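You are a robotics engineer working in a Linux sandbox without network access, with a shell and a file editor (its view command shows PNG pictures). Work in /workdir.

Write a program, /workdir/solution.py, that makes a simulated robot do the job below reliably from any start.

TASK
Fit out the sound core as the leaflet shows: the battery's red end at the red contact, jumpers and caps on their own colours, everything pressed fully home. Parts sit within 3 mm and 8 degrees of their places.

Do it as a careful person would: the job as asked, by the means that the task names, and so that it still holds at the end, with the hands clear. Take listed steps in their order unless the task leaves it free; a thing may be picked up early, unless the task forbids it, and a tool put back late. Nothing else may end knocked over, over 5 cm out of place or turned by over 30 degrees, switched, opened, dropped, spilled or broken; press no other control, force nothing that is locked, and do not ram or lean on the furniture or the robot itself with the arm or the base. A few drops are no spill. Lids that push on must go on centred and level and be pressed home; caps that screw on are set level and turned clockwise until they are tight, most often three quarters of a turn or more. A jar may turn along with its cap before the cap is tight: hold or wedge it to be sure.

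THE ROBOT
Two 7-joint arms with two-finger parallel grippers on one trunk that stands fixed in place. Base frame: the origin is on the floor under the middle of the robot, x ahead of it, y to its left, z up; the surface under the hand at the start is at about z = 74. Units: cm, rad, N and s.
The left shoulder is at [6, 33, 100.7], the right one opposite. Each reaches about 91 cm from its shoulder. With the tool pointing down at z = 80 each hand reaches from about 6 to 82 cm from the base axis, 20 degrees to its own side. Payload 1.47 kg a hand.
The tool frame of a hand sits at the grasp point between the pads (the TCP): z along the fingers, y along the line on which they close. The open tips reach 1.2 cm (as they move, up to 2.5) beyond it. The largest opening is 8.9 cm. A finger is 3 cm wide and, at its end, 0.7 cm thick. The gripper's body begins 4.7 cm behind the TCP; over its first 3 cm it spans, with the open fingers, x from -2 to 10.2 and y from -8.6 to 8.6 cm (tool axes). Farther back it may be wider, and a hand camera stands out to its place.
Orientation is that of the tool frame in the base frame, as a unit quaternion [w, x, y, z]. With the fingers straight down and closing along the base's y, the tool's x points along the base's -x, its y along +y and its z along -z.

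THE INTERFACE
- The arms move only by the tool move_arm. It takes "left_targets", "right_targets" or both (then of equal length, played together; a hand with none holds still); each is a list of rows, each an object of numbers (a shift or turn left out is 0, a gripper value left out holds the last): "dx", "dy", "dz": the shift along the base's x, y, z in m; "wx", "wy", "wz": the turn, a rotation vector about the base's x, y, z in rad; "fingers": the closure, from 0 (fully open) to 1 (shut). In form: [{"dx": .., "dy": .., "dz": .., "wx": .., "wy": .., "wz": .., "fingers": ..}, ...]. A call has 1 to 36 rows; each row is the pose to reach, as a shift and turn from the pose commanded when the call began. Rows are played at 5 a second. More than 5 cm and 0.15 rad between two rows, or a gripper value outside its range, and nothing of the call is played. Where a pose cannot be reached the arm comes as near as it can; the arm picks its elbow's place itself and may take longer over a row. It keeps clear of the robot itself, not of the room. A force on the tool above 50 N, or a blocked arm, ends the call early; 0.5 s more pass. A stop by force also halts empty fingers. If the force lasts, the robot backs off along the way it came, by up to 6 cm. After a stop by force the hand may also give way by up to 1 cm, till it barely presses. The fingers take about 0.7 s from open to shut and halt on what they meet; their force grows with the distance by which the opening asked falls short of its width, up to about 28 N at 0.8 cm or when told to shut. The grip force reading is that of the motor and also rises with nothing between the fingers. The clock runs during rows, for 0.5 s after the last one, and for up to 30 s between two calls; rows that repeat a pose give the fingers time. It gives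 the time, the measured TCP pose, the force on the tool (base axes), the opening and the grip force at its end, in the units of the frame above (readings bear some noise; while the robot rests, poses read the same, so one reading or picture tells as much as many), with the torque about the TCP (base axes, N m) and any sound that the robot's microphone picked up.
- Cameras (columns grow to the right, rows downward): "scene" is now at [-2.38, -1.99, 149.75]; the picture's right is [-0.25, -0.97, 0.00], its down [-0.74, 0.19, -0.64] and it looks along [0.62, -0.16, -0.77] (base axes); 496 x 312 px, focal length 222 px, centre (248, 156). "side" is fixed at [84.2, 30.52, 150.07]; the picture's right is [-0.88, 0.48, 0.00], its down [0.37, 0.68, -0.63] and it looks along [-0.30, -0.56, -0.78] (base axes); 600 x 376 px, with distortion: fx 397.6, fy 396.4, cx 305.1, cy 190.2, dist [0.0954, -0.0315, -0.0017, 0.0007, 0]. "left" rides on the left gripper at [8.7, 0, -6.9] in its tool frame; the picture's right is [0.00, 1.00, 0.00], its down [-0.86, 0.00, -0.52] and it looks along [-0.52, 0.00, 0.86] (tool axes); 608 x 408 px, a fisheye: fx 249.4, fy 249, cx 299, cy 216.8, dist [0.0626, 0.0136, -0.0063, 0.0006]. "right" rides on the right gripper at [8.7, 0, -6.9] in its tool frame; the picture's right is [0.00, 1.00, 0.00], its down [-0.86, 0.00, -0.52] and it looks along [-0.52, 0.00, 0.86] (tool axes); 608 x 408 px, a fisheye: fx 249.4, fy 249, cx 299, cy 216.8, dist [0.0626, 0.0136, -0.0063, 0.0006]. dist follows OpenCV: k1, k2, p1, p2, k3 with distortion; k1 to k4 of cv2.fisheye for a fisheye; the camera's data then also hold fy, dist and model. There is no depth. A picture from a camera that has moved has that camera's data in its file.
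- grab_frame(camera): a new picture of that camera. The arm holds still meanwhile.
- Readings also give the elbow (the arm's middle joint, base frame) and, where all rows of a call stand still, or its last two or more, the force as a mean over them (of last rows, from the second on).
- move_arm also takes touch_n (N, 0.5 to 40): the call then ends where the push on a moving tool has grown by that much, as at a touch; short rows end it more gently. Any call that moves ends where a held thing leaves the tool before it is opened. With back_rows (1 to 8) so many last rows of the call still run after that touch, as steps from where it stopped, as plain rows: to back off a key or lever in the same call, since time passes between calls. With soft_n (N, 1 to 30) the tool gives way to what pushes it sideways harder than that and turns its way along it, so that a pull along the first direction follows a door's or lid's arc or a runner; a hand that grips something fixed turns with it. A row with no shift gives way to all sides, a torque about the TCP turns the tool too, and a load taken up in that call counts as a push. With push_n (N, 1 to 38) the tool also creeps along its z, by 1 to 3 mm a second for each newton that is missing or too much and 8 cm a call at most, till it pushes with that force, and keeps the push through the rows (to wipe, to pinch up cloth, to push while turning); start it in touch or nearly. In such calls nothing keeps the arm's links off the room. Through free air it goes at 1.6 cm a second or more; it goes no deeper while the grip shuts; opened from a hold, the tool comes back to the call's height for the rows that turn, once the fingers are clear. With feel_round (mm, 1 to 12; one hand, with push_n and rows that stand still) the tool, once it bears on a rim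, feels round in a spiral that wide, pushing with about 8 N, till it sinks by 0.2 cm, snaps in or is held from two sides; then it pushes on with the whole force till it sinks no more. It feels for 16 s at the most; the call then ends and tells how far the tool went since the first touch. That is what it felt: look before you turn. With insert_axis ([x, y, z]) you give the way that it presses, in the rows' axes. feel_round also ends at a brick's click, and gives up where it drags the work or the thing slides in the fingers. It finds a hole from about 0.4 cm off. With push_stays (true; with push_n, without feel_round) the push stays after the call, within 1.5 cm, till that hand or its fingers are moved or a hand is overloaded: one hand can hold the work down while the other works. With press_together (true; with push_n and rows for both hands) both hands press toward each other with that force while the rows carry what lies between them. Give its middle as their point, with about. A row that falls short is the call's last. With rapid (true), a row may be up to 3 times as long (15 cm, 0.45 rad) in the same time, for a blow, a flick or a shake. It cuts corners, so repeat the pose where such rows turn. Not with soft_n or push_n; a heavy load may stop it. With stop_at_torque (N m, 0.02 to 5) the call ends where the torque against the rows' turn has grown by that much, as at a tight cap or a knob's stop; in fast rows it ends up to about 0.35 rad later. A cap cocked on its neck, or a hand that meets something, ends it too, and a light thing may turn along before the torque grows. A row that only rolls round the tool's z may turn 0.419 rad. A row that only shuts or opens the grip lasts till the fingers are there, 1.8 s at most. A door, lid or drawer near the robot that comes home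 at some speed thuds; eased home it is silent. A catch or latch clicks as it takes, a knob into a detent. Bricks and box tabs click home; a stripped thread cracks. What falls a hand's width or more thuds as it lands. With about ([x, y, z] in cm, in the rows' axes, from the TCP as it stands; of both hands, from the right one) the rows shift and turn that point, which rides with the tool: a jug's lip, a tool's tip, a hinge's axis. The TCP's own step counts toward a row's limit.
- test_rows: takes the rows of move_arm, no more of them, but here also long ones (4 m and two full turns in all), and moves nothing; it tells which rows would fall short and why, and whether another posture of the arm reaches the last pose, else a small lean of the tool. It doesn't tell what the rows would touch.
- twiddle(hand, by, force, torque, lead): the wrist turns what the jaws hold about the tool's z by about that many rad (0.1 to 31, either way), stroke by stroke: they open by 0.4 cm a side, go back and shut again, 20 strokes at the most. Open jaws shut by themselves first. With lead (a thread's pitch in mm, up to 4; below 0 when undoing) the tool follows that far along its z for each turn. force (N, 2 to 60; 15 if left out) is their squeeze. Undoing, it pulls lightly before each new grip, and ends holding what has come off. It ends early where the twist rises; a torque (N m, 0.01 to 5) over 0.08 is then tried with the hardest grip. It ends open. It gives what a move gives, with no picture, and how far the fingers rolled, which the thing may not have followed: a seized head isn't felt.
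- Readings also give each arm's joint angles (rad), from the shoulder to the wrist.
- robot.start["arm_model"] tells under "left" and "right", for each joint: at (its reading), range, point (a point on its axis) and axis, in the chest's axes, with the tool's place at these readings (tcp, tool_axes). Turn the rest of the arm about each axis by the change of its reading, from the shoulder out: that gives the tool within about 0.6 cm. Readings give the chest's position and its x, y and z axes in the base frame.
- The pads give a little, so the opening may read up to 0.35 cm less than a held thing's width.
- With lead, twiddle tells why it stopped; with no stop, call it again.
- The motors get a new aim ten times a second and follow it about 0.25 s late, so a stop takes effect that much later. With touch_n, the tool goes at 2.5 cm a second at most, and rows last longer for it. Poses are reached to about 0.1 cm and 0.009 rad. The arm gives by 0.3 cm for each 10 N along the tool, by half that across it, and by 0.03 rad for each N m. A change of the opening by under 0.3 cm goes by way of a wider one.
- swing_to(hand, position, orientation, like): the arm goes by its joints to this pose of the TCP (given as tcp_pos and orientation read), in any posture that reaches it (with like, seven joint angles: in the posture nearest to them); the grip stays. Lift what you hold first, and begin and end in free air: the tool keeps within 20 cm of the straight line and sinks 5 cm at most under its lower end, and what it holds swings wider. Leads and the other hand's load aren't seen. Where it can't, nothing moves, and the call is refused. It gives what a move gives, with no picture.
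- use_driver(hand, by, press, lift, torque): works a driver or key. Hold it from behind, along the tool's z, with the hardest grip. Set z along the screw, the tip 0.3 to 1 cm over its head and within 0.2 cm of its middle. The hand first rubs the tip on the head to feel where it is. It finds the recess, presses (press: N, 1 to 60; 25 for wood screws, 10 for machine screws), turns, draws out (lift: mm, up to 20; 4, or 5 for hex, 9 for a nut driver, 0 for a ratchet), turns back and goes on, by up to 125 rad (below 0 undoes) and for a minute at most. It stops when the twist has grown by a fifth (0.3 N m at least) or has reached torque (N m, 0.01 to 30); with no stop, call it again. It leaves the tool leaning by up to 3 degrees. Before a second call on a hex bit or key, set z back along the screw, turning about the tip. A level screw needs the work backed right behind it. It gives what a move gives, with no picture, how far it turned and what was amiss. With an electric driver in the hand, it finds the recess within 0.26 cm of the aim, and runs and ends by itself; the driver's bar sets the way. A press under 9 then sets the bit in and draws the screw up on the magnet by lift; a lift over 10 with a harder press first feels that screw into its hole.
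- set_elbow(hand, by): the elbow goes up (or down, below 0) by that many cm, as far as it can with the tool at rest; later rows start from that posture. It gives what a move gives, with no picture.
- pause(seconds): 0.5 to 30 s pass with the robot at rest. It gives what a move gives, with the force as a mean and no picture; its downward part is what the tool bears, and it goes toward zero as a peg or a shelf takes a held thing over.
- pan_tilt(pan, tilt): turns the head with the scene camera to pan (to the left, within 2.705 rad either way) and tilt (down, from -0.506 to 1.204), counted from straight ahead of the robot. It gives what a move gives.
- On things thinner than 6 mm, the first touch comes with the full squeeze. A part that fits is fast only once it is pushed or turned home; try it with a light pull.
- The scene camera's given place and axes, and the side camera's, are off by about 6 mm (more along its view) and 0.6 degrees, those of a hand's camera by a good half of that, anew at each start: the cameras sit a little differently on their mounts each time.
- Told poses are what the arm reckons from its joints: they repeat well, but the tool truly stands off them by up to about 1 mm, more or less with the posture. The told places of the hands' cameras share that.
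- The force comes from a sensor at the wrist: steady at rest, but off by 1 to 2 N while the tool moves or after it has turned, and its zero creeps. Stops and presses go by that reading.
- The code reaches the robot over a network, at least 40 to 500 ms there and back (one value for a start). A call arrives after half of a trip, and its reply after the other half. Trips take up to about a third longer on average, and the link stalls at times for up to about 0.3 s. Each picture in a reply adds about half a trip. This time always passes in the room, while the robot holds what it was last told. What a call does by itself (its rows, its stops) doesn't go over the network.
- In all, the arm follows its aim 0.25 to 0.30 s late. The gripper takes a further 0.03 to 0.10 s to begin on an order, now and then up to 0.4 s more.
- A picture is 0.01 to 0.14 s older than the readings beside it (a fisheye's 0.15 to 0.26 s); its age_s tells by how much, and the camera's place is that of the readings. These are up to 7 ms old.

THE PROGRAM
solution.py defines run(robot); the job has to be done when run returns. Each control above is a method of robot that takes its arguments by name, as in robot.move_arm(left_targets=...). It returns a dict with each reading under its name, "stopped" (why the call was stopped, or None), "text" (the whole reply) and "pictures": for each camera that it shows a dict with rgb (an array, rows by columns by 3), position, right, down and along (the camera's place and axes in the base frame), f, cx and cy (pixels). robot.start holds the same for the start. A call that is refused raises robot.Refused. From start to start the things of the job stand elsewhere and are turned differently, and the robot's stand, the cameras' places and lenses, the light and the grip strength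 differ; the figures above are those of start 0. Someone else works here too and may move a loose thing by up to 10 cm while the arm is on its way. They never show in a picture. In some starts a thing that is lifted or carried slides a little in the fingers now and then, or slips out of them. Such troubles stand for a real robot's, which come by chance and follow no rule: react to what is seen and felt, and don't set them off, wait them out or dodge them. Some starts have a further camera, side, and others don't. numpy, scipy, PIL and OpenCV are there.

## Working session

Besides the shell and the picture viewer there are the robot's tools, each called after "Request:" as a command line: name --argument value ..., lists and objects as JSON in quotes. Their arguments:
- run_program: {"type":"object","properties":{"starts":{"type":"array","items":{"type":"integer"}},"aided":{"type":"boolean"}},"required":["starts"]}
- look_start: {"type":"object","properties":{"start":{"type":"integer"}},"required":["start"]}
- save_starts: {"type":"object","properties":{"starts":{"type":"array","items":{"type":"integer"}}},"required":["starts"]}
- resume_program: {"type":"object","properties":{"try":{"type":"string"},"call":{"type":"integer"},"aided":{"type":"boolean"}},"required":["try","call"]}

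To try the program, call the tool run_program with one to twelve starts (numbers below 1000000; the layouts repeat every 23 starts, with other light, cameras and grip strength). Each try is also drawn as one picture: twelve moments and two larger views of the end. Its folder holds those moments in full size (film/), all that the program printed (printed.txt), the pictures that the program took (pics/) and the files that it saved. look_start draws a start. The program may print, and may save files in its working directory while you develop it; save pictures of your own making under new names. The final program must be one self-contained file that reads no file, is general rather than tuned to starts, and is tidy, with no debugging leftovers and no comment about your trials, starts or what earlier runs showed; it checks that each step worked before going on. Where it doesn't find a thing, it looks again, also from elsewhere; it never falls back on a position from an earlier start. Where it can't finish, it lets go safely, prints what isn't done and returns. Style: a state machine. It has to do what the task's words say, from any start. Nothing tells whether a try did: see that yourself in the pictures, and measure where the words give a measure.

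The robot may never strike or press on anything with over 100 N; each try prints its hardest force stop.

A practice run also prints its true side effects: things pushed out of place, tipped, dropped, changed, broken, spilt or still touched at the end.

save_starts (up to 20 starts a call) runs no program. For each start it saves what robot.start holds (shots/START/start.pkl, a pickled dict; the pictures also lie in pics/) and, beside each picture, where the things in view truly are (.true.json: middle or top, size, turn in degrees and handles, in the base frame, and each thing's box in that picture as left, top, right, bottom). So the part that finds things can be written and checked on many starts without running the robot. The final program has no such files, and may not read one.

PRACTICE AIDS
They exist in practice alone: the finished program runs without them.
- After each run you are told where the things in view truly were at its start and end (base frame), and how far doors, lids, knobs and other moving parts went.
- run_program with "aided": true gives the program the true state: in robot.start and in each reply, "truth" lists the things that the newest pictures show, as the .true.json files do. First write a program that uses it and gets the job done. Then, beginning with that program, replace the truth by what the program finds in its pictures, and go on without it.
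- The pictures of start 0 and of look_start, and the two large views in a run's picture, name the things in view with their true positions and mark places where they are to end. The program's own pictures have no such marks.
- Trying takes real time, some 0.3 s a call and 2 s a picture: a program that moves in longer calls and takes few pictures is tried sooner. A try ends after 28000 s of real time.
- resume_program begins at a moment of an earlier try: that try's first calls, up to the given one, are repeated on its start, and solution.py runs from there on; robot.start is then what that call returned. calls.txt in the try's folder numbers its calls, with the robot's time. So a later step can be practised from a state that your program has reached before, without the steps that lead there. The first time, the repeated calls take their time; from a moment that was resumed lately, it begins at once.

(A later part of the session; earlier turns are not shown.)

View /workdir/pics/s0_left.png

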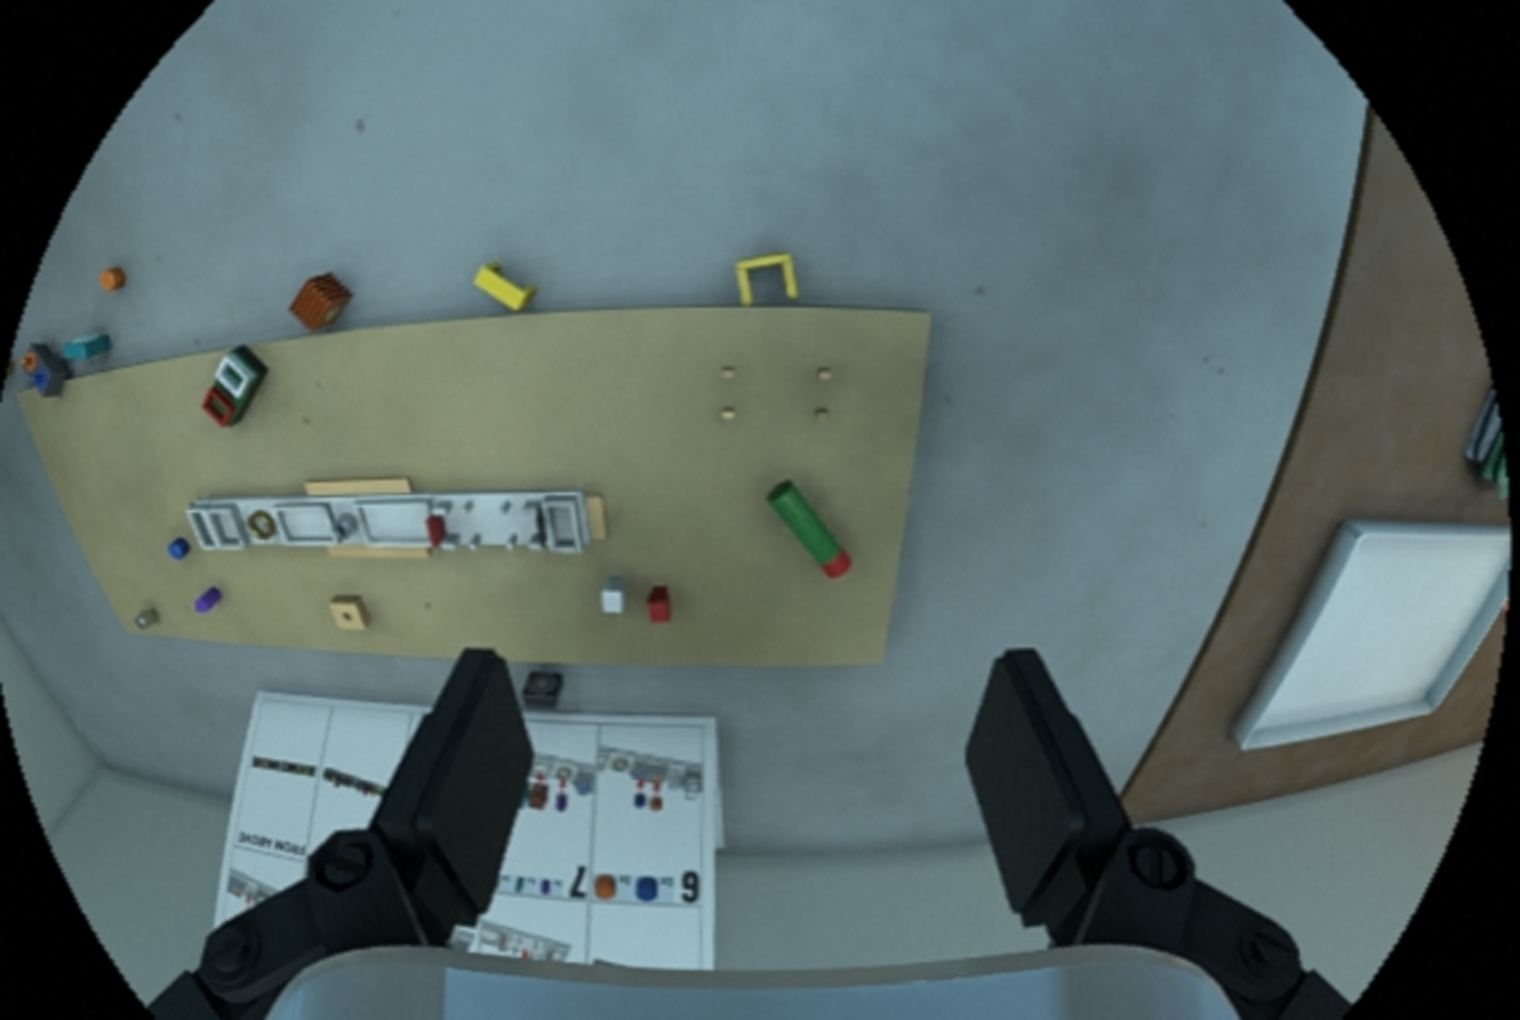

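```bash
cd /workdir; mkdir -p dev; cat > dev/geo.py <<'E'
import numpy as np, json, cv2, pickle
def load(path):
    d=json.load(open(path.replace('.png','.json')))
    for k in ('position','right','down','along','dist'):
        if k in d: d[k]=np.array(d[k],float)
    d['rgb']=cv2.imread(path)[:,:,::-1].copy()
    return d
def Rc(p): return np.array([p['right'],p['down'],p['along']],float)
def project(p,X):
    X=np.asarray(X,float); c=(X-p['position'])@Rc(p).T
    fx=p['f']; fy=p.get('fy',fx)
    if p.get('model')=='fisheye':
        r=np.hypot(c[...,0],c[...,1]); th=np.arctan2(r,c[...,2]); k=p['dist']; t2=th*th
        td=th*(1+t2*(k[0]+t2*(k[1]+t2*(k[2]+t2*k[3])))); s=td/np.maximum(r,1e-9)
        return np.stack([p['cx']+fx*s*c[...,0],p['cy']+fy*s*c[...,1]],-1)
    x=c[...,0]/c[...,2]; y=c[...,1]/c[...,2]
    if p.get('model')=='radial':
        k1,k2,p1,p2,k3=p['dist']; r2=x*x+y*y; s=1+r2*(k1+r2*(k2+r2*k3))
        x,y=x*s+2*p1*x*y+p2*(r2+2*x*x), y*s+p1*(r2+2*y*y)+2*p2*x*y
    return np.stack([p['cx']+fx*x,p['cy']+fy*y],-1)
def rays(p,uv):
    uv=np.asarray(uv,float); fx=p['f']; fy=p.get('fy',fx)
    x=(uv[...,0]-p['cx'])/fx; y=(uv[...,1]-p['cy'])/fy
    if p.get('model')=='fisheye':
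        td=np.hypot(x,y); th=td.copy(); k=p['dist']
        for _ in range(8):
            t2=th*th
            th=th-(th*(1+t2*(k[0]+t2*(k[1]+t2*(k[2]+t2*k[3]))))-td)/(1+t2*(3*k[0]+t2*(5*k[1]+t2*(7*k[2]+t2*9*k[3]))))
        s=np.sin(th)/np.maximum(td,1e-9); c=np.stack([x*s,y*s,np.cos(th)],-1)
    else:
        if p.get('model')=='radial':
            q=cv2.undistortPoints(np.stack([x,y],-1).reshape(-1,1,2),np.eye(3),np.array(p['dist'])).reshape(uv.shape); x,y=q[...,0],q[...,1]
        c=np.stack([x,y,np.ones_like(x)],-1); c/=np.linalg.norm(c,axis=-1,keepdims=True)
    return c@Rc(p)
def onz(p,uv,z):
    d=rays(p,uv); return p['position']+d*((z-p['position'][2])/d[...,2])[...,None]
def tri(ps,uvs):
    A=np.zeros((3,3)); b=np.zeros(3)
    for p,uv in zip(ps,uvs):
        d=rays(p,np.array([uv]))[0]; M=np.eye(3)-np.outer(d,d); A+=M; b+=M@p['position']
    return np.linalg.solve(A,b)
def plane_view(p,o,eu,ev,w,h,res):
    u,v=np.meshgrid(np.arange(int(w*res))/res,np.arange(int(h*res))/res)
    X=np.asarray(o,float)+u[...,None]*np.asarray(eu,float)+v[...,None]*np.asarray(ev,float)
    m=project(p,X).astype(np.float32)
    return cv2.remap(p['rgb'],m[...,0],m[...,1],cv2.INTER_CUBIC)
def save(fn,rgb): cv2.imwrite(fn,np.ascontiguousarray(rgb[:,:,::-1]))
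def start(s): return pickle.load(open(f'/workdir/shots/{s}/start.pkl','rb'))
E
python3 - <<'E'
import sys; sys.path.insert(0,'dev')
from geo import *
s=start(0); P=s['pictures']
print(onz(P['left'],[[258/2.5,692/2.5],[716/2.5,718/2.5]],74))
print('board',onz(P['left'],np.array([[18,393],[930,313],[884,664],[127,630]])/2.5,75.1))
print(tri([P['scene'],P['side']],[(173,62),(143,347)]))
print(tri([P['scene'],P['side']],[(265,55),(77,135)]))
print('stand',onz(P['left'],np.array([[348,616]])/2.5,76.1),'pegs',onz(P['left'],np.array([[728,372],[825,372],[728,413],[822,413]])/2.5,76))
E
```

```text
[[ 79.2681565  -35.53641571  74.        ]
 [ 78.84340613   6.94447608  74.        ]]
board [[ 48.72628708 -48.49203439  75.1       ]
 [ 48.75372521  18.6848226   75.1       ]
 [ 72.35868885  18.8076804   75.1       ]
 [ 72.12093754 -48.45318696  75.1       ]]
[ 93.42552263   7.10144794 102.60447614]
[ 94.04880924 -34.65406718 100.94224223]
stand [[ 68.04097097 -18.98451372  76.1       ]] pegs [[51.88739667  8.35160582 76.        ]
 [51.84938568 13.26956659 76.        ]
 [54.09835083  8.32498395 76.        ]
 [54.06912873 13.22325272 76.        ]]
```

```bash
cd /workdir; cat > dev/armlib.py <<'E'
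import numpy as np, cv2, time, pickle
from scipy.spatial.transform import Rotation as Rot
DOWN=np.diag([-1.,1.,-1.])
def rot(ax,deg): return Rot.from_rotvec(np.radians(deg)*np.eye(3)['xyz'.index(ax)]).as_matrix()
def q2R(q): return Rot.from_quat([q[1],q[2],q[3],q[0]]).as_matrix()
def R2q(R):
    x,y,z,w=Rot.from_matrix(R).as_quat(); return [w,x,y,z]
CAM=np.array([8.7,0,-6.9]); LOOK=np.array([-0.516,0,0.8566])
class Bot:
    def __init__(s,robot): s.r=robot; s.last=robot.start
    def pose(s,h): return np.array(s.last[h+'_tcp_pos'],float), q2R(s.last[h+'_orientation'])
    def rows(s,h,p,R,fingers=None,step=3.0,astep=0.14):
        p0,R0=s.pose(h); d=np.asarray(p,float)-p0; w=Rot.from_matrix(R@R0.T).as_rotvec()
        n=int(max(1,np.ceil(np.linalg.norm(d)/step),np.ceil(np.linalg.norm(w)/astep)))
        out=[]
        for i in range(1,n+1):
            k=i/n; r=dict(dx=d[0]*k/100,dy=d[1]*k/100,dz=d[2]*k/100,wx=w[0]*k,wy=w[1]*k,wz=w[2]*k)
            if fingers is not None: r['fingers']=fingers
            out.append({a:float(b) for a,b in r.items()})
        return out
    def go(s,h,p,R,fingers=None,step=3.0,**kw):
        while True:
            rows=s.rows(h,p,R,fingers,step)
            s.last=s.r.move_arm(**{h+'_targets':rows[:36]},**kw)
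            if len(rows)<=36 or s.last['stopped']: break
        q,Q=s.pose(h)
        print(h,'go',np.round(p,2),'err',np.round(q-p,2),np.round(np.degrees(Rot.from_matrix(Q@R.T).as_rotvec()),2),s.last['stopped'],list(s.last.get('pictures',{})),'t',s.last['clock'],'q',s.last[h+'_joint angles'])
        return s.last
    def look(s,h,target,R,dist,**kw):
        cam=np.asarray(target,float)-R@LOOK*dist
        return s.go(h,cam-R@CAM,R,**kw)
    def pic(s,h):
        r=s.r.grab_frame(camera=h); return r['pictures'][h]
E
cat dev/armlib.py - > solution.py <<'E'
def run(robot):
    b=Bot(robot)
    r=b.go('left',[40,35,100],DOWN)
    print(r['text']); print(r.keys())
    R=rot('y',-32)@DOWN
    for v in (0.27,0.72):
        for y in (-27,-14.3,-2)[::1 if v<0.5 else -1]:
            t=np.array([79+14.7*v,y,74+28*v])
            if v<.5: t[2]+=1
            b.look('right',t,R,17)
            b.pic('right')
    b.go('right',[55,-15,95],DOWN)
    R=rot('y',20)@DOWN
    for y in (-26,-19,-12,-4):
        b.look('right',[60.8,y,76.5],R,15); b.pic('right')
    R=rot('y',-10)@DOWN
    for y in (-4,-12,-19,-26):
        b.look('right',[60.8,y,76.5],R,15); b.pic('right')
    r=robot.grab_frame(camera='right'); print(r['text']); print(r.keys())
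E
```

```text
(no output)
```

Request:
run_program --starts '[0]' --aided true

```text
start 0: the program ran to its end; ended at 37 s after 31 calls; force stops 0; side effects: none; picture: runs/004_start0/film.png
truly, at the start (base frame, cm): speaker middle [75.2, -5.6, 75.3], turned 176.0 degrees; lens block middle [46.7, -36.6, 75.3], turned 171.0 degrees; copper light module middle [46.9, -14.6, 75.2], turned 40.0 degrees; purple crystal middle [67.4, -32.9, 76.4], turned 143.0 degrees; crystal cage middle [46.1, -51.0, 75.9], turned -4.0 degrees; green battery middle [61.4, 13.0, 76.0], turned 36.0 degrees; battery clip middle [47.2, -3.1, 75.1], turned 143.0 degrees; battery clip middle [47.4, 10.2, 74.5], turned -112.0 degrees; sound card middle [51.1, -22.2, 76.0], turned 131.0 degrees; red jumper middle [66.6, 3.9, 76.1], turned -84.0 degrees; white jumper middle [65.8, 1.1, 76.1], turned -95.0 degrees; cutoff pin middle [69.7, -42.4, 76.1], turned -91.0 degrees; switch block middle [47.4, -43.0, 75.8], turned 50.0 degrees; orange button cap middle [42.7, -32.6, 74.6], turned 133.0 degrees; blue button cap middle [63.0, -34.2, 75.7], turned -141.0 degrees; core spine middle [60.8, -15.2, 76.2], turned -90.0 degrees
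truly, at the end (base frame, cm): speaker middle [75.2, -5.6, 75.3], turned 176.0 degrees; lens block middle [46.7, -36.6, 75.3], turned 171.0 degrees; copper light module middle [46.9, -14.6, 75.2], turned 40.0 degrees; purple crystal middle [67.4, -32.9, 76.4], turned 143.0 degrees; crystal cage middle [46.1, -51.0, 75.9], turned -4.0 degrees; green battery middle [61.4, 13.0, 76.0], turned 36.0 degrees; battery clip middle [47.2, -3.1, 75.1], turned 143.0 degrees; battery clip middle [47.4, 10.2, 74.5], turned -112.0 degrees; sound card middle [51.1, -22.2, 76.0], turned 131.0 degrees; red jumper middle [66.6, 3.9, 76.1], turned -84.0 degrees; white jumper middle [65.8, 1.1, 76.1], turned -95.0 degrees; cutoff pin middle [69.7, -42.4, 76.1], turned -91.0 degrees; switch block middle [47.4, -43.0, 75.8], turned 50.0 degrees; orange button cap middle [42.7, -32.6, 74.6], turned 133.0 degrees; blue button cap middle [63.0, -34.2, 75.7], turned -141.0 degrees; core spine middle [60.8, -15.2, 76.2], turned -90.0 degrees
left_joint angles', 'left_elbow', 'right_tcp_pos', 'right_orientation', 'right_contact_force', 'right_torque', 'right_opening', 'right_finger_force', 'right_joint angles', 'right_elbow', "left joints allow a turn about the tool's z of", 'chest position', 'chest axes', 'head pan, tilt', 'truth', 'pictures'])
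right go [ 78.85 -27.    89.02] err [ 0.   -0.05  0.01] [ 0.14  0.06 -0.08] None [] t 7.2 q [-2.384, -0.887, 2.251, 1.51, 1.019, 0.588, 2.658]
right go [ 78.85 -14.3   89.02] err [ 0.01 -0.01  0.01] [ 0.06  0.06 -0.22] None [] t 9.5 q [-2.229, -0.99, 2.208, 1.377, 0.913, 0.628, 2.969]
right go [78.85 -2.   89.02] err [-0.14 -2.81  0.09] [-0.49 -0.16  0.46] None [] t 11.4 q [-2.073, -1.504, 1.511, 1.126, 1.571, 1.093, 3.063]
right go [ 85.46  -2.   100.62] err [ -6.34  -2.99 -10.86] [-0.25  0.09  0.88] None [] t 12.8 q [-2.096, -1.491, 1.513, 1.098, 1.564, 1.101, 3.061]
right go [ 85.46 -14.3  100.62] err [-2.16  3.21 -3.65] [ 0.02 -0.52  0.36] None [] t 15.8 q [-2.337, -1.379, 1.492, 0.857, 1.52, 1.19, 3.06]
right go [ 85.46 -27.   100.62] err [-0.03 -0.02 -0.03] [-0.05  0.06 -0.25] None [] t 18.2 q [-2.559, -1.3, 1.503, 0.862, 1.573, 1.264, 2.831]
right go [ 55 -15  95] err [-0.01 -0.02  0.06] [ 0.23 -0.46  0.  ] None [] t 21.8 q [-1.695, -1.274, 1.304, 1.768, 1.229, 1.759, 2.747]
right go [ 63.74 -26.    81.76] err [0.05 0.2  0.03] [-0.17  0.39  0.38] None [] t 24.0 q [-2.417, -1.379, 1.672, 1.096, 1.22, 1.899, 2.752]
right go [ 63.74 -19.    81.76] err [ 0.01 -0.19 -0.14] [ 0.17  0.15 -0.38] None [] t 25.7 q [-2.367, -1.374, 1.7, 1.03, 1.253, 1.906, 2.892]
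right go [ 63.74 -12.    81.76] err [ 0.02 -0.11  0.05] [0.15 0.04 0.21] None [] t 27.5 q [-2.374, -1.41, 1.663, 0.845, 1.363, 1.958, 3.06]
right go [63.74 -4.   81.76] err [-0.09 -7.61  0.1 ] [0.04 0.04 0.23] None [] t 28.9 q [-2.37, -1.501, 1.456, 0.84, 1.569, 2.051, 3.06]
right go [60.71 -4.   82.53] err [-0.    0.05 -0.09] [-0.1  -0.1  -0.12] None [] t 31.1 q [-1.695, -1.689, 1.346, 1.642, 1.705, 1.628, 2.978]
right go [ 60.71 -12.    82.53] err [-0.02  0.03  0.01] [0.   0.02 0.  ] None [] t 32.8 q [-1.717, -1.696, 1.356, 1.806, 1.709, 1.644, 2.793]
right go [ 60.71 -19.    82.53] err [ 0.02 -0.04 -0.01] [0.23 0.02 0.02] None [] t 34.6 q [-1.778, -1.693, 1.367, 1.902, 1.712, 1.651, 2.634]
right go [ 60.71 -26.    82.53] err [-0.02  0.02  0.04] [0.23 0.02 0.02] None [] t 36.3 q [-1.869, -1.686, 1.372, 1.962, 1.714, 1.662, 2.485]
taken
dict_keys(['stopped', 'text', 'taken', 'truth', 'pictures'])
```

```bash
cd /workdir; ls runs/004_start0 runs/004_start0/pics runs/004_start0/film; head -30 runs/004_start0/printed.txt; head -8 runs/004_start0/calls.txt; python3 - <<'E'
import sys,glob; sys.path.insert(0,'dev')
from geo import *
fs=sorted(glob.glob('runs/004_start0/pics/*_right.png')); print(fs)
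ev=np.array([-14.7,0,-28.]); ev/=np.linalg.norm(ev)
for i,f in enumerate(fs[:7]):
    p=load(f)
    cv2.imwrite(f'pics/l{i}.png',cv2.resize(p['rgb'][::-1,::-1,::-1],None,fx=2.5,fy=2.5,interpolation=cv2.INTER_CUBIC))
E
```

```text
runs/004_start0:
calls.txt
film
film.png
pics
printed.txt
solution.py

runs/004_start0/film:
00_0s.png
01_7s.png
02_7s.png
03_13s.png
04_18s.png
05_18s.png
06_24s.png
07_24s.png
08_29s.png
09_35s.png
10_35s.png
11_37s.png

runs/004_start0/pics:
000_left.json
000_left.png
000_right.json
000_right.png
000_scene.json
000_scene.png
000_side.json
000_side.png
004_right.json
004_right.png
006_right.json
006_right.png
008_right.json
008_right.png
011_right.json
011_right.png
013_right.json
013_right.png
016_right.json
016_right.png
020_right.json
020_right.png
022_right.json
022_right.png
024_right.json
024_right.png
026_right.json
026_right.png
029_right.json
029_right.png
031_right.json
031_right.png
034_right.json
034_right.png
036_right.json
036_right.png
037_right.json
037_right.png
left go [ 40  35 100] err [-0.09  0.03 -0.08] [0. 0. 0.] None [] t 2.8 q [0.302, -0.49, -0.307, 2.388, -0.152, 1.229, -3.061]
clock: 2.8
left_tcp_pos: [39.91, 35.03, 99.92]
left_orientation: [0.0, 0.0, 1.0, 0.0]
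left_contact_force: [0.0, -0.5, 0.1]
left_torque: [0.07, 0.0, 0.0]
left_opening: 8.88
left_finger_force: 0.1
left_joint angles: [0.302, -0.49, -0.307, 2.388, -0.152, 1.229, -3.061]
left_elbow: [-2.48, 37.31, 128.89]
right_tcp_pos: [40.68, -34.56, 103.54]
right_orientation: [0.0, 0.0, 1.0, 0.001]
right_contact_force: [-0.1, -0.2, 0.0]
right_torque: [0.03, -0.01, 0.0]
right_opening: 8.88
right_finger_force: 0.0
right_joint angles: [-1.066, -0.686, 0.764, 2.25, 0.459, 1.442, 2.649]
right_elbow: [1.6, -17.59, 125.79]
left joints allow a turn about the tool's z of: [0.0, -6.283]
chest position: [0.01, 0.01, 100.7]
chest axes: [[1.0, 0.0001, 0.0], [-0.0001, 1.0, 0.0], [0.0, 0.0, 1.0]]
head pan, tilt: [-0.25, 0.874]
dict_keys(['stopped', 'text', 'clock', 'left_tcp_pos', 'left_orientation', 'left_contact_force', 'left_torque', 'left_opening', 'left_finger_force', 'left_joint angles', 'left_elbow', 'right_tcp_pos', 'right_orientation', 'right_contact_force', 'right_torque', 'right_opening', 'right_finger_force', 'right_joint angles', 'right_elbow', "left joints allow a turn about the tool's z of", 'chest position', 'chest axes', 'head pan, tilt', 'truth', 'pictures'])
right go [ 78.85 -27.    89.02] err [ 0.   -0.05  0.01] [ 0.14  0.06 -0.08] None [] t 7.2 q [-2.384, -0.887, 2.251, 1.51, 1.019, 0.588, 2.658]
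right go [ 78.85 -14.3   89.02] err [ 0.01 -0.01  0.01] [ 0.06  0.06 -0.22] None [] t 9.5 q [-2.229, -0.99, 2.208, 1.377, 0.913, 0.628, 2.969]
right go [78.85 -2.   89.02] err [-0.14 -2.81  0.09] [-0.49 -0.16  0.46] None [] t 11.4 q [-2.073, -1.504, 1.511, 1.126, 1.571, 1.093, 3.063]
right go [ 85.46  -2.   100.62] err [ -6.34  -2.99 -10.86] [-0.25  0.09  0.88] None [] t 12.8 q [-2.096, -1.491, 1.513, 1.098, 1.564, 1.101, 3.061]
right go [ 85.46 -14.3  100.62] err [-2.16  3.21 -3.65] [ 0.02 -0.52  0.36] None [] t 15.8 q [-2.337, -1.379, 1.492, 0.857, 1.52, 1.19, 3.06]
right go [ 85.46 -27.   100.62] err [-0.03 -0.02 -0.03] [-0.05  0.06 -0.25] None [] t 18.2 q [-2.559, -1.3, 1.503, 0.862, 1.573, 1.264, 2.831]
right go [ 55 -15  95] err [-0.01 -0.02  0.06] [ 0.23 -0.46  0.  ] None [] t 21.8 q [-1.695, -1.274, 1.304, 1.768, 1.229, 1.759, 2.747]
1 2.8 s move_arm
2 7.2 s move_arm
3 7.4 s grab_frame
4 9.5 s move_arm
5 9.8 s grab_frame
6 11.4 s move_arm
7 11.7 s grab_frame
8 12.8 s move_arm
['runs/004_start0/pics/000_right.png', 'runs/004_start0/pics/004_right.png', 'runs/004_start0/pics/006_right.png', 'runs/004_start0/pics/008_right.png', 'runs/004_start0/pics/011_right.png', 'runs/004_start0/pics/013_right.png', 'runs/004_start0/pics/016_right.png', 'runs/004_start0/pics/020_right.png', 'runs/004_start0/pics/022_right.png', 'runs/004_start0/pics/024_right.png', 'runs/004_start0/pics/026_right.png', 'runs/004_start0/pics/029_right.png', 'runs/004_start0/pics/031_right.png', 'runs/004_start0/pics/034_right.png', 'runs/004_start0/pics/036_right.png', 'runs/004_start0/pics/037_right.png']
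```

View /workdir/runs/004_start0/film.png

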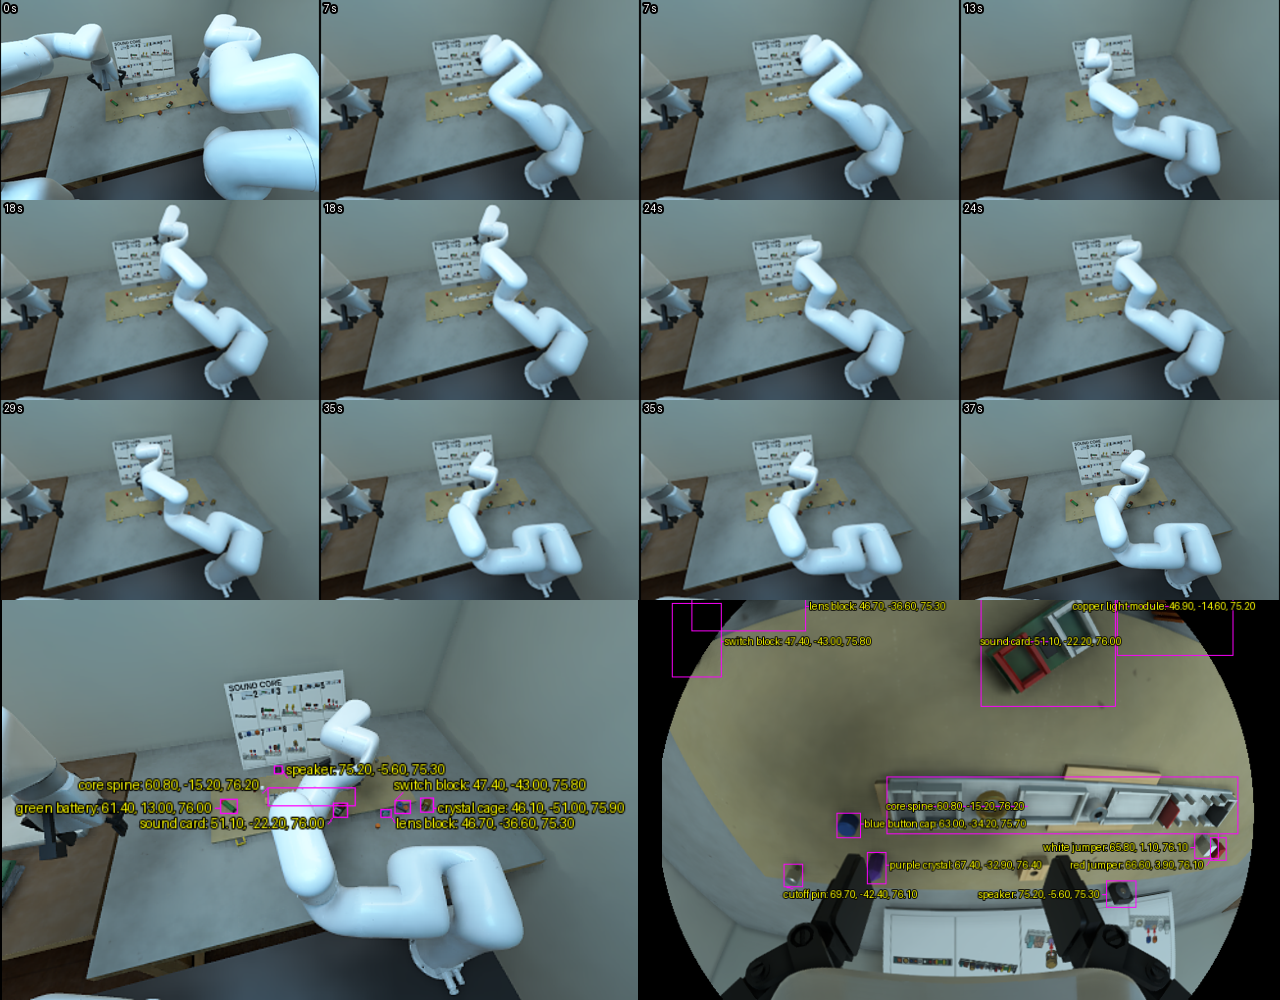

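View /workdir/pics/l2.png

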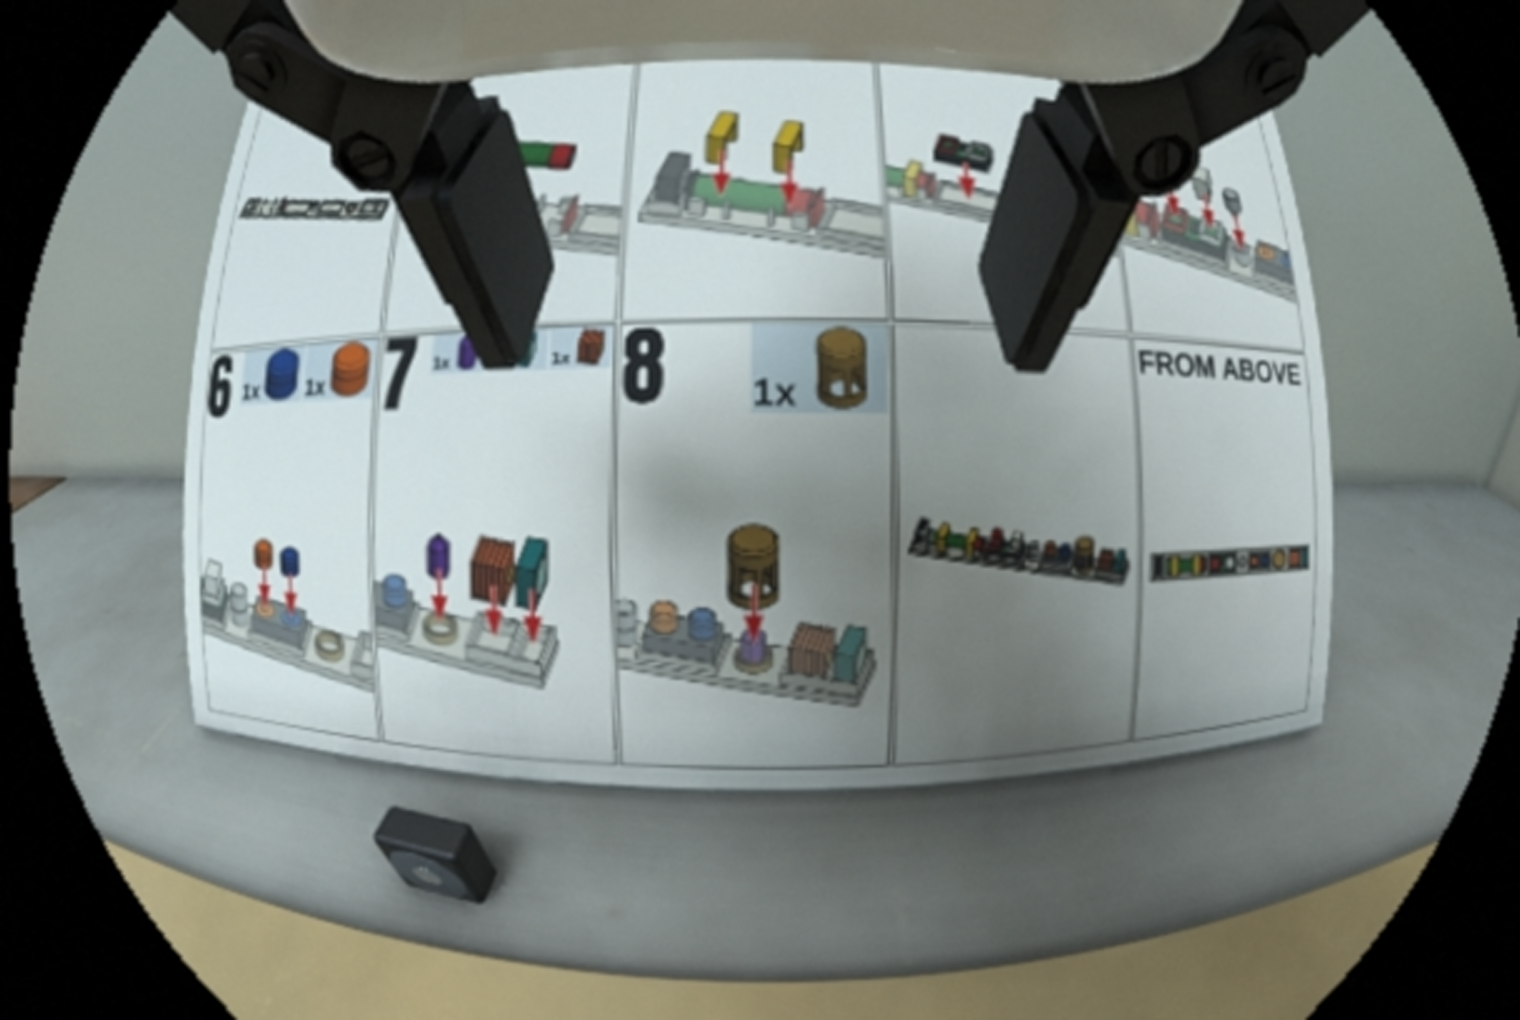

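View /workdir/pics/l5.png

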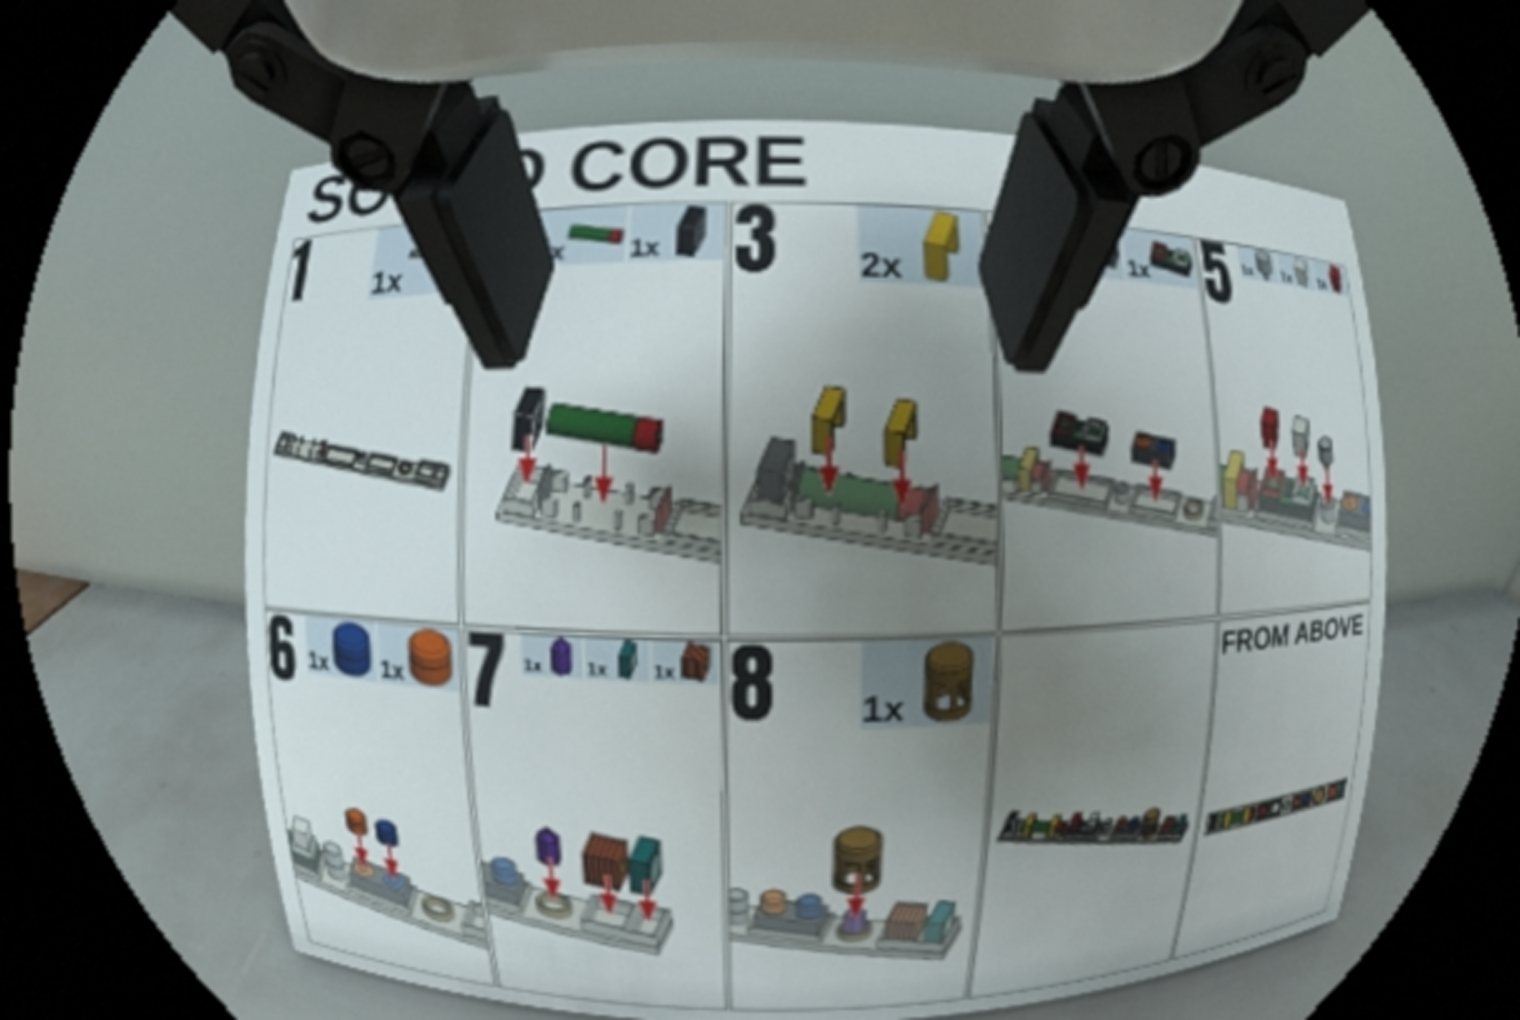

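```bash
cd /workdir; python3 - <<'E'
import sys,glob; sys.path.insert(0,'dev')
from geo import *
fs=sorted(glob.glob('runs/004_start0/pics/*_right.png'))
rows=[]
for f in fs[7:15]:
    p=load(f)
    im=p['rgb'][::-1,::-1]
    c=project(p,[60.8,p['position'][1],76.5]); u,v=607-c[0],407-c[1]
    crop=im[int(v)-55:int(v)+55,int(u)-190:int(u)+190]
    rows.append(cv2.resize(crop,None,fx=4,fy=4,interpolation=cv2.INTER_CUBIC))
save('pics/a.png',np.vstack(rows[:3])); save('pics/b.png',np.vstack([rows[4],rows[5],rows[7]]))
E
```

```text
(no output)
```

View /workdir/pics/a.png

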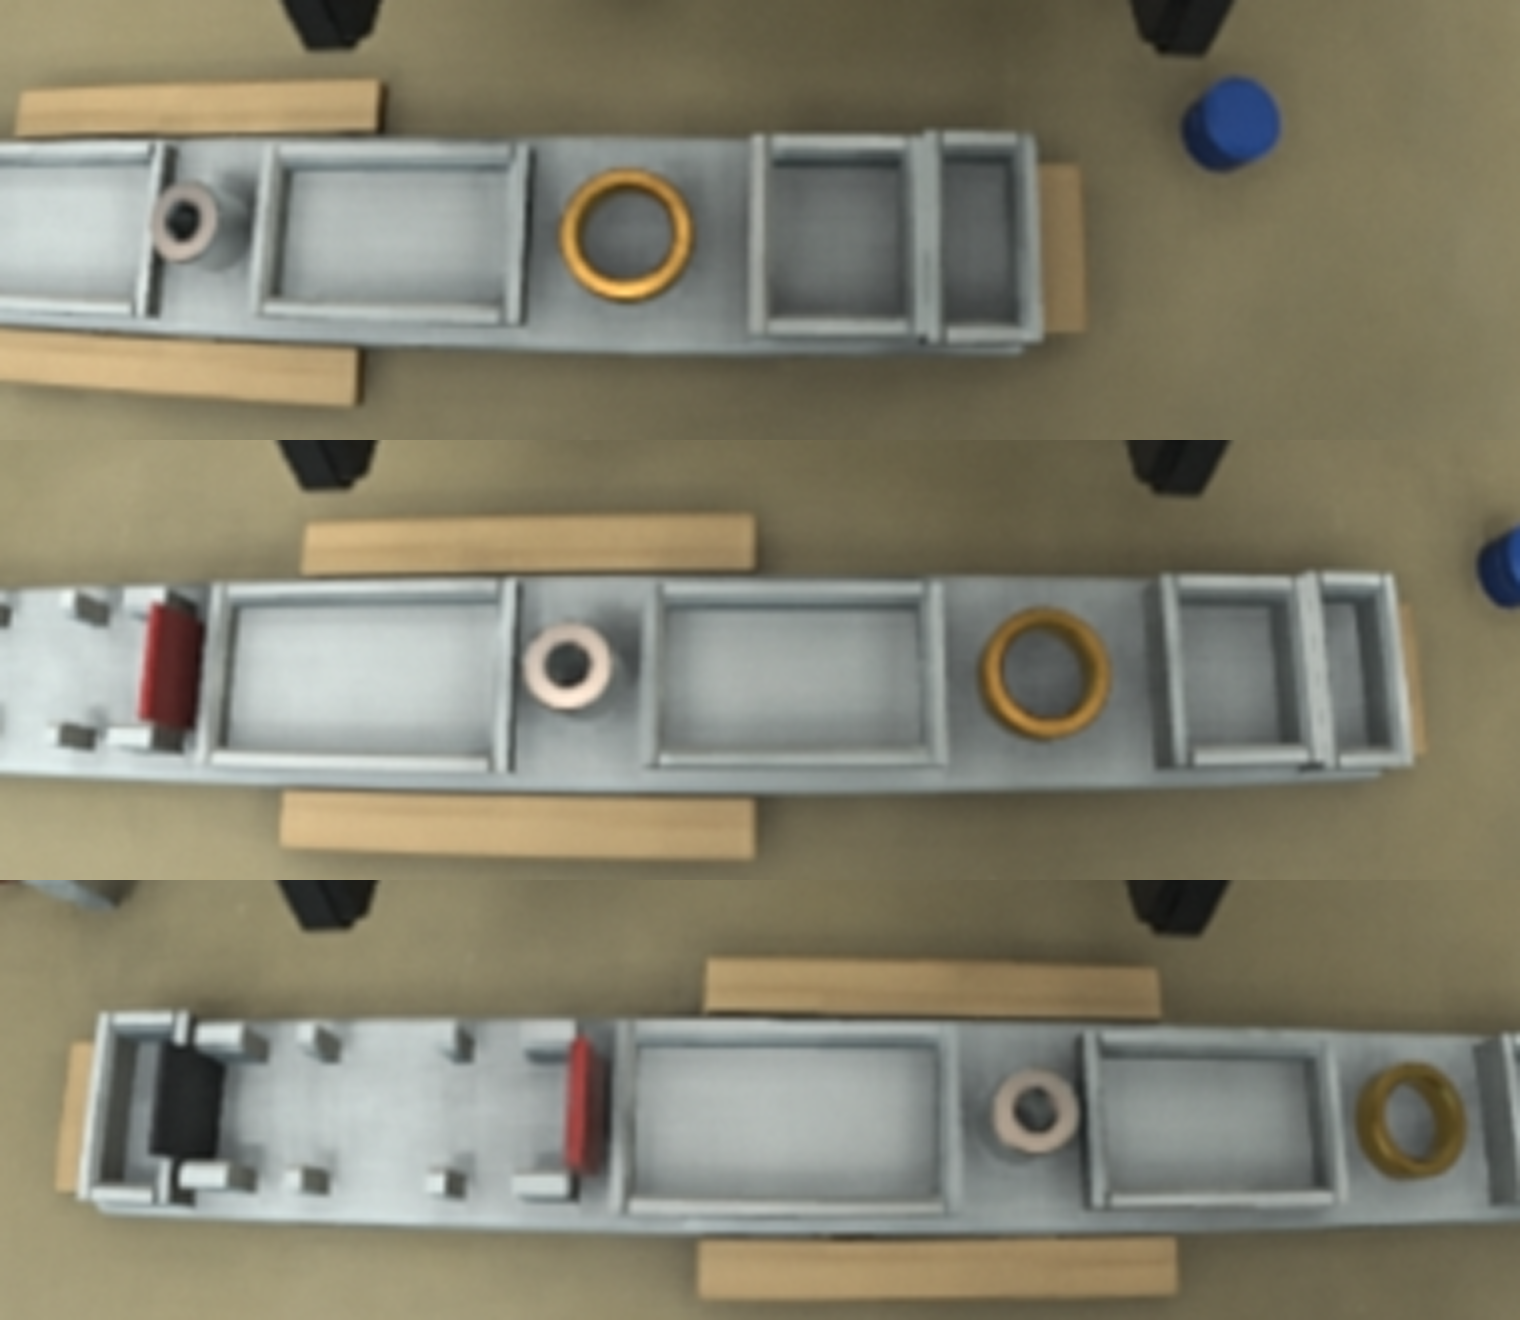

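View /workdir/pics/b.png

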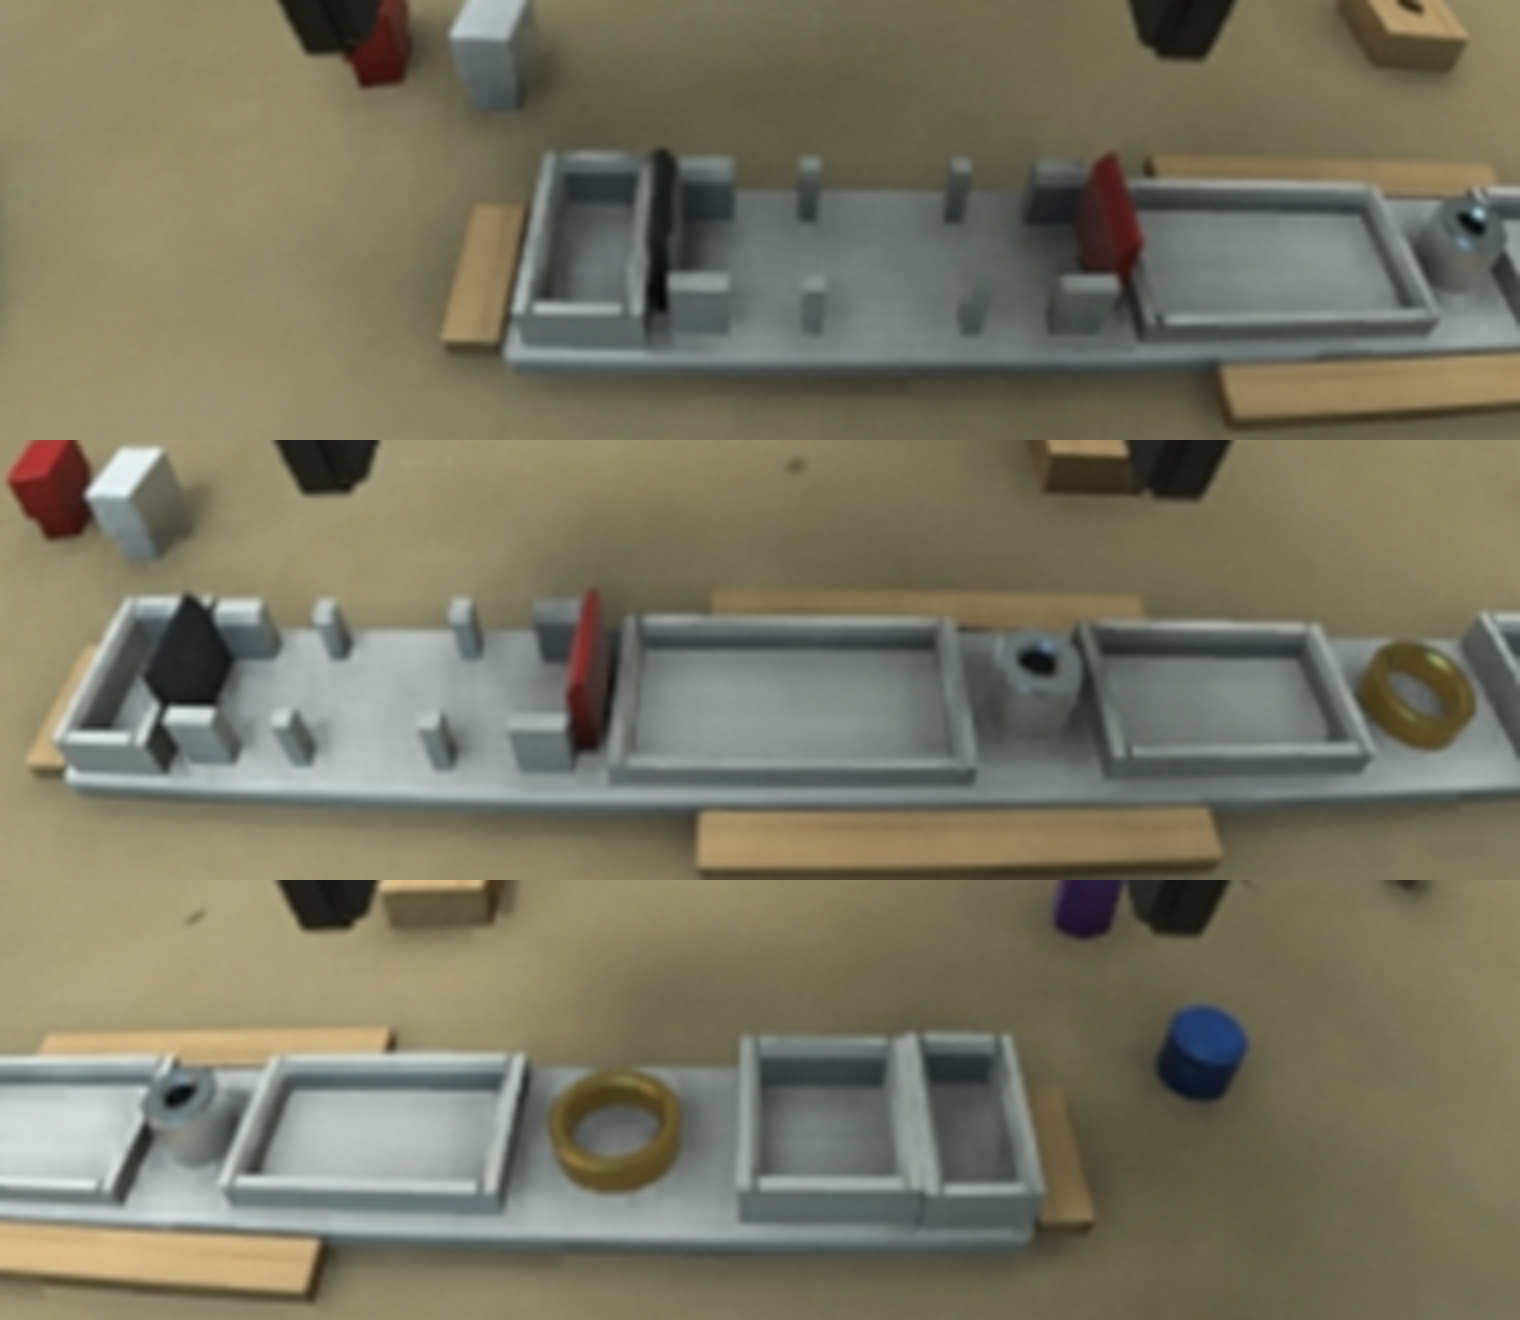

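```bash
cd /workdir; python3 - <<'E'
import sys,glob; sys.path.insert(0,'dev')
from geo import *
ims=[]
for s in list(range(23))+[23]:
    p=start(s)['pictures']['side']
    im=cv2.resize(p['rgb'],(380,238),interpolation=cv2.INTER_AREA).copy()
    cv2.putText(im,str(s),(5,20),0,0.7,(255,255,0),2)
    ims.append(im)
save('pics/a.png',np.vstack([np.hstack(ims[i:i+4]) for i in range(0,24,4)]))
import json
for a,b in((0,23),(0,46),(1,24)):
    A=json.load(open(f'shots/{a}/pics/000_side.true.json'))['things'];B=json.load(open(f'shots/{b}/pics/000_side.true.json'))['things']
    print([(x['centre'],y['centre'],x['yaw'],y['yaw']) for x,y in zip(A,B)][:4])
E
```

```text
[([75.2, -5.6, 75.3], [75.2, -5.6, 75.3], 176.0, 176.0), ([46.7, -36.6, 75.3], [46.7, -36.6, 75.3], 171.0, 171.0), ([46.9, -14.6, 75.2], [46.9, -14.6, 75.2], 40.0, 40.0), ([67.4, -32.9, 76.4], [67.4, -32.9, 76.4], 143.0, 143.0)]
[([75.2, -5.6, 75.3], [75.2, -5.6, 75.3], 176.0, 176.0), ([46.7, -36.6, 75.3], [46.7, -36.6, 75.3], 171.0, 171.0), ([46.9, -14.6, 75.2], [46.9, -14.6, 75.2], 40.0, 40.0), ([67.4, -32.9, 76.4], [67.4, -32.9, 76.4], 143.0, 143.0)]
[([62.0, 26.3, 75.3], [62.0, 26.3, 75.3], -175.0, -175.0), ([53.0, -27.1, 76.4], [53.0, -27.1, 76.4], -141.0, -141.0), ([67.2, -47.0, 75.2], [67.2, -47.0, 75.2], 149.0, 149.0), ([74.4, -30.6, 75.3], [74.4, -30.6, 75.3], -129.0, -128.0)]
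```

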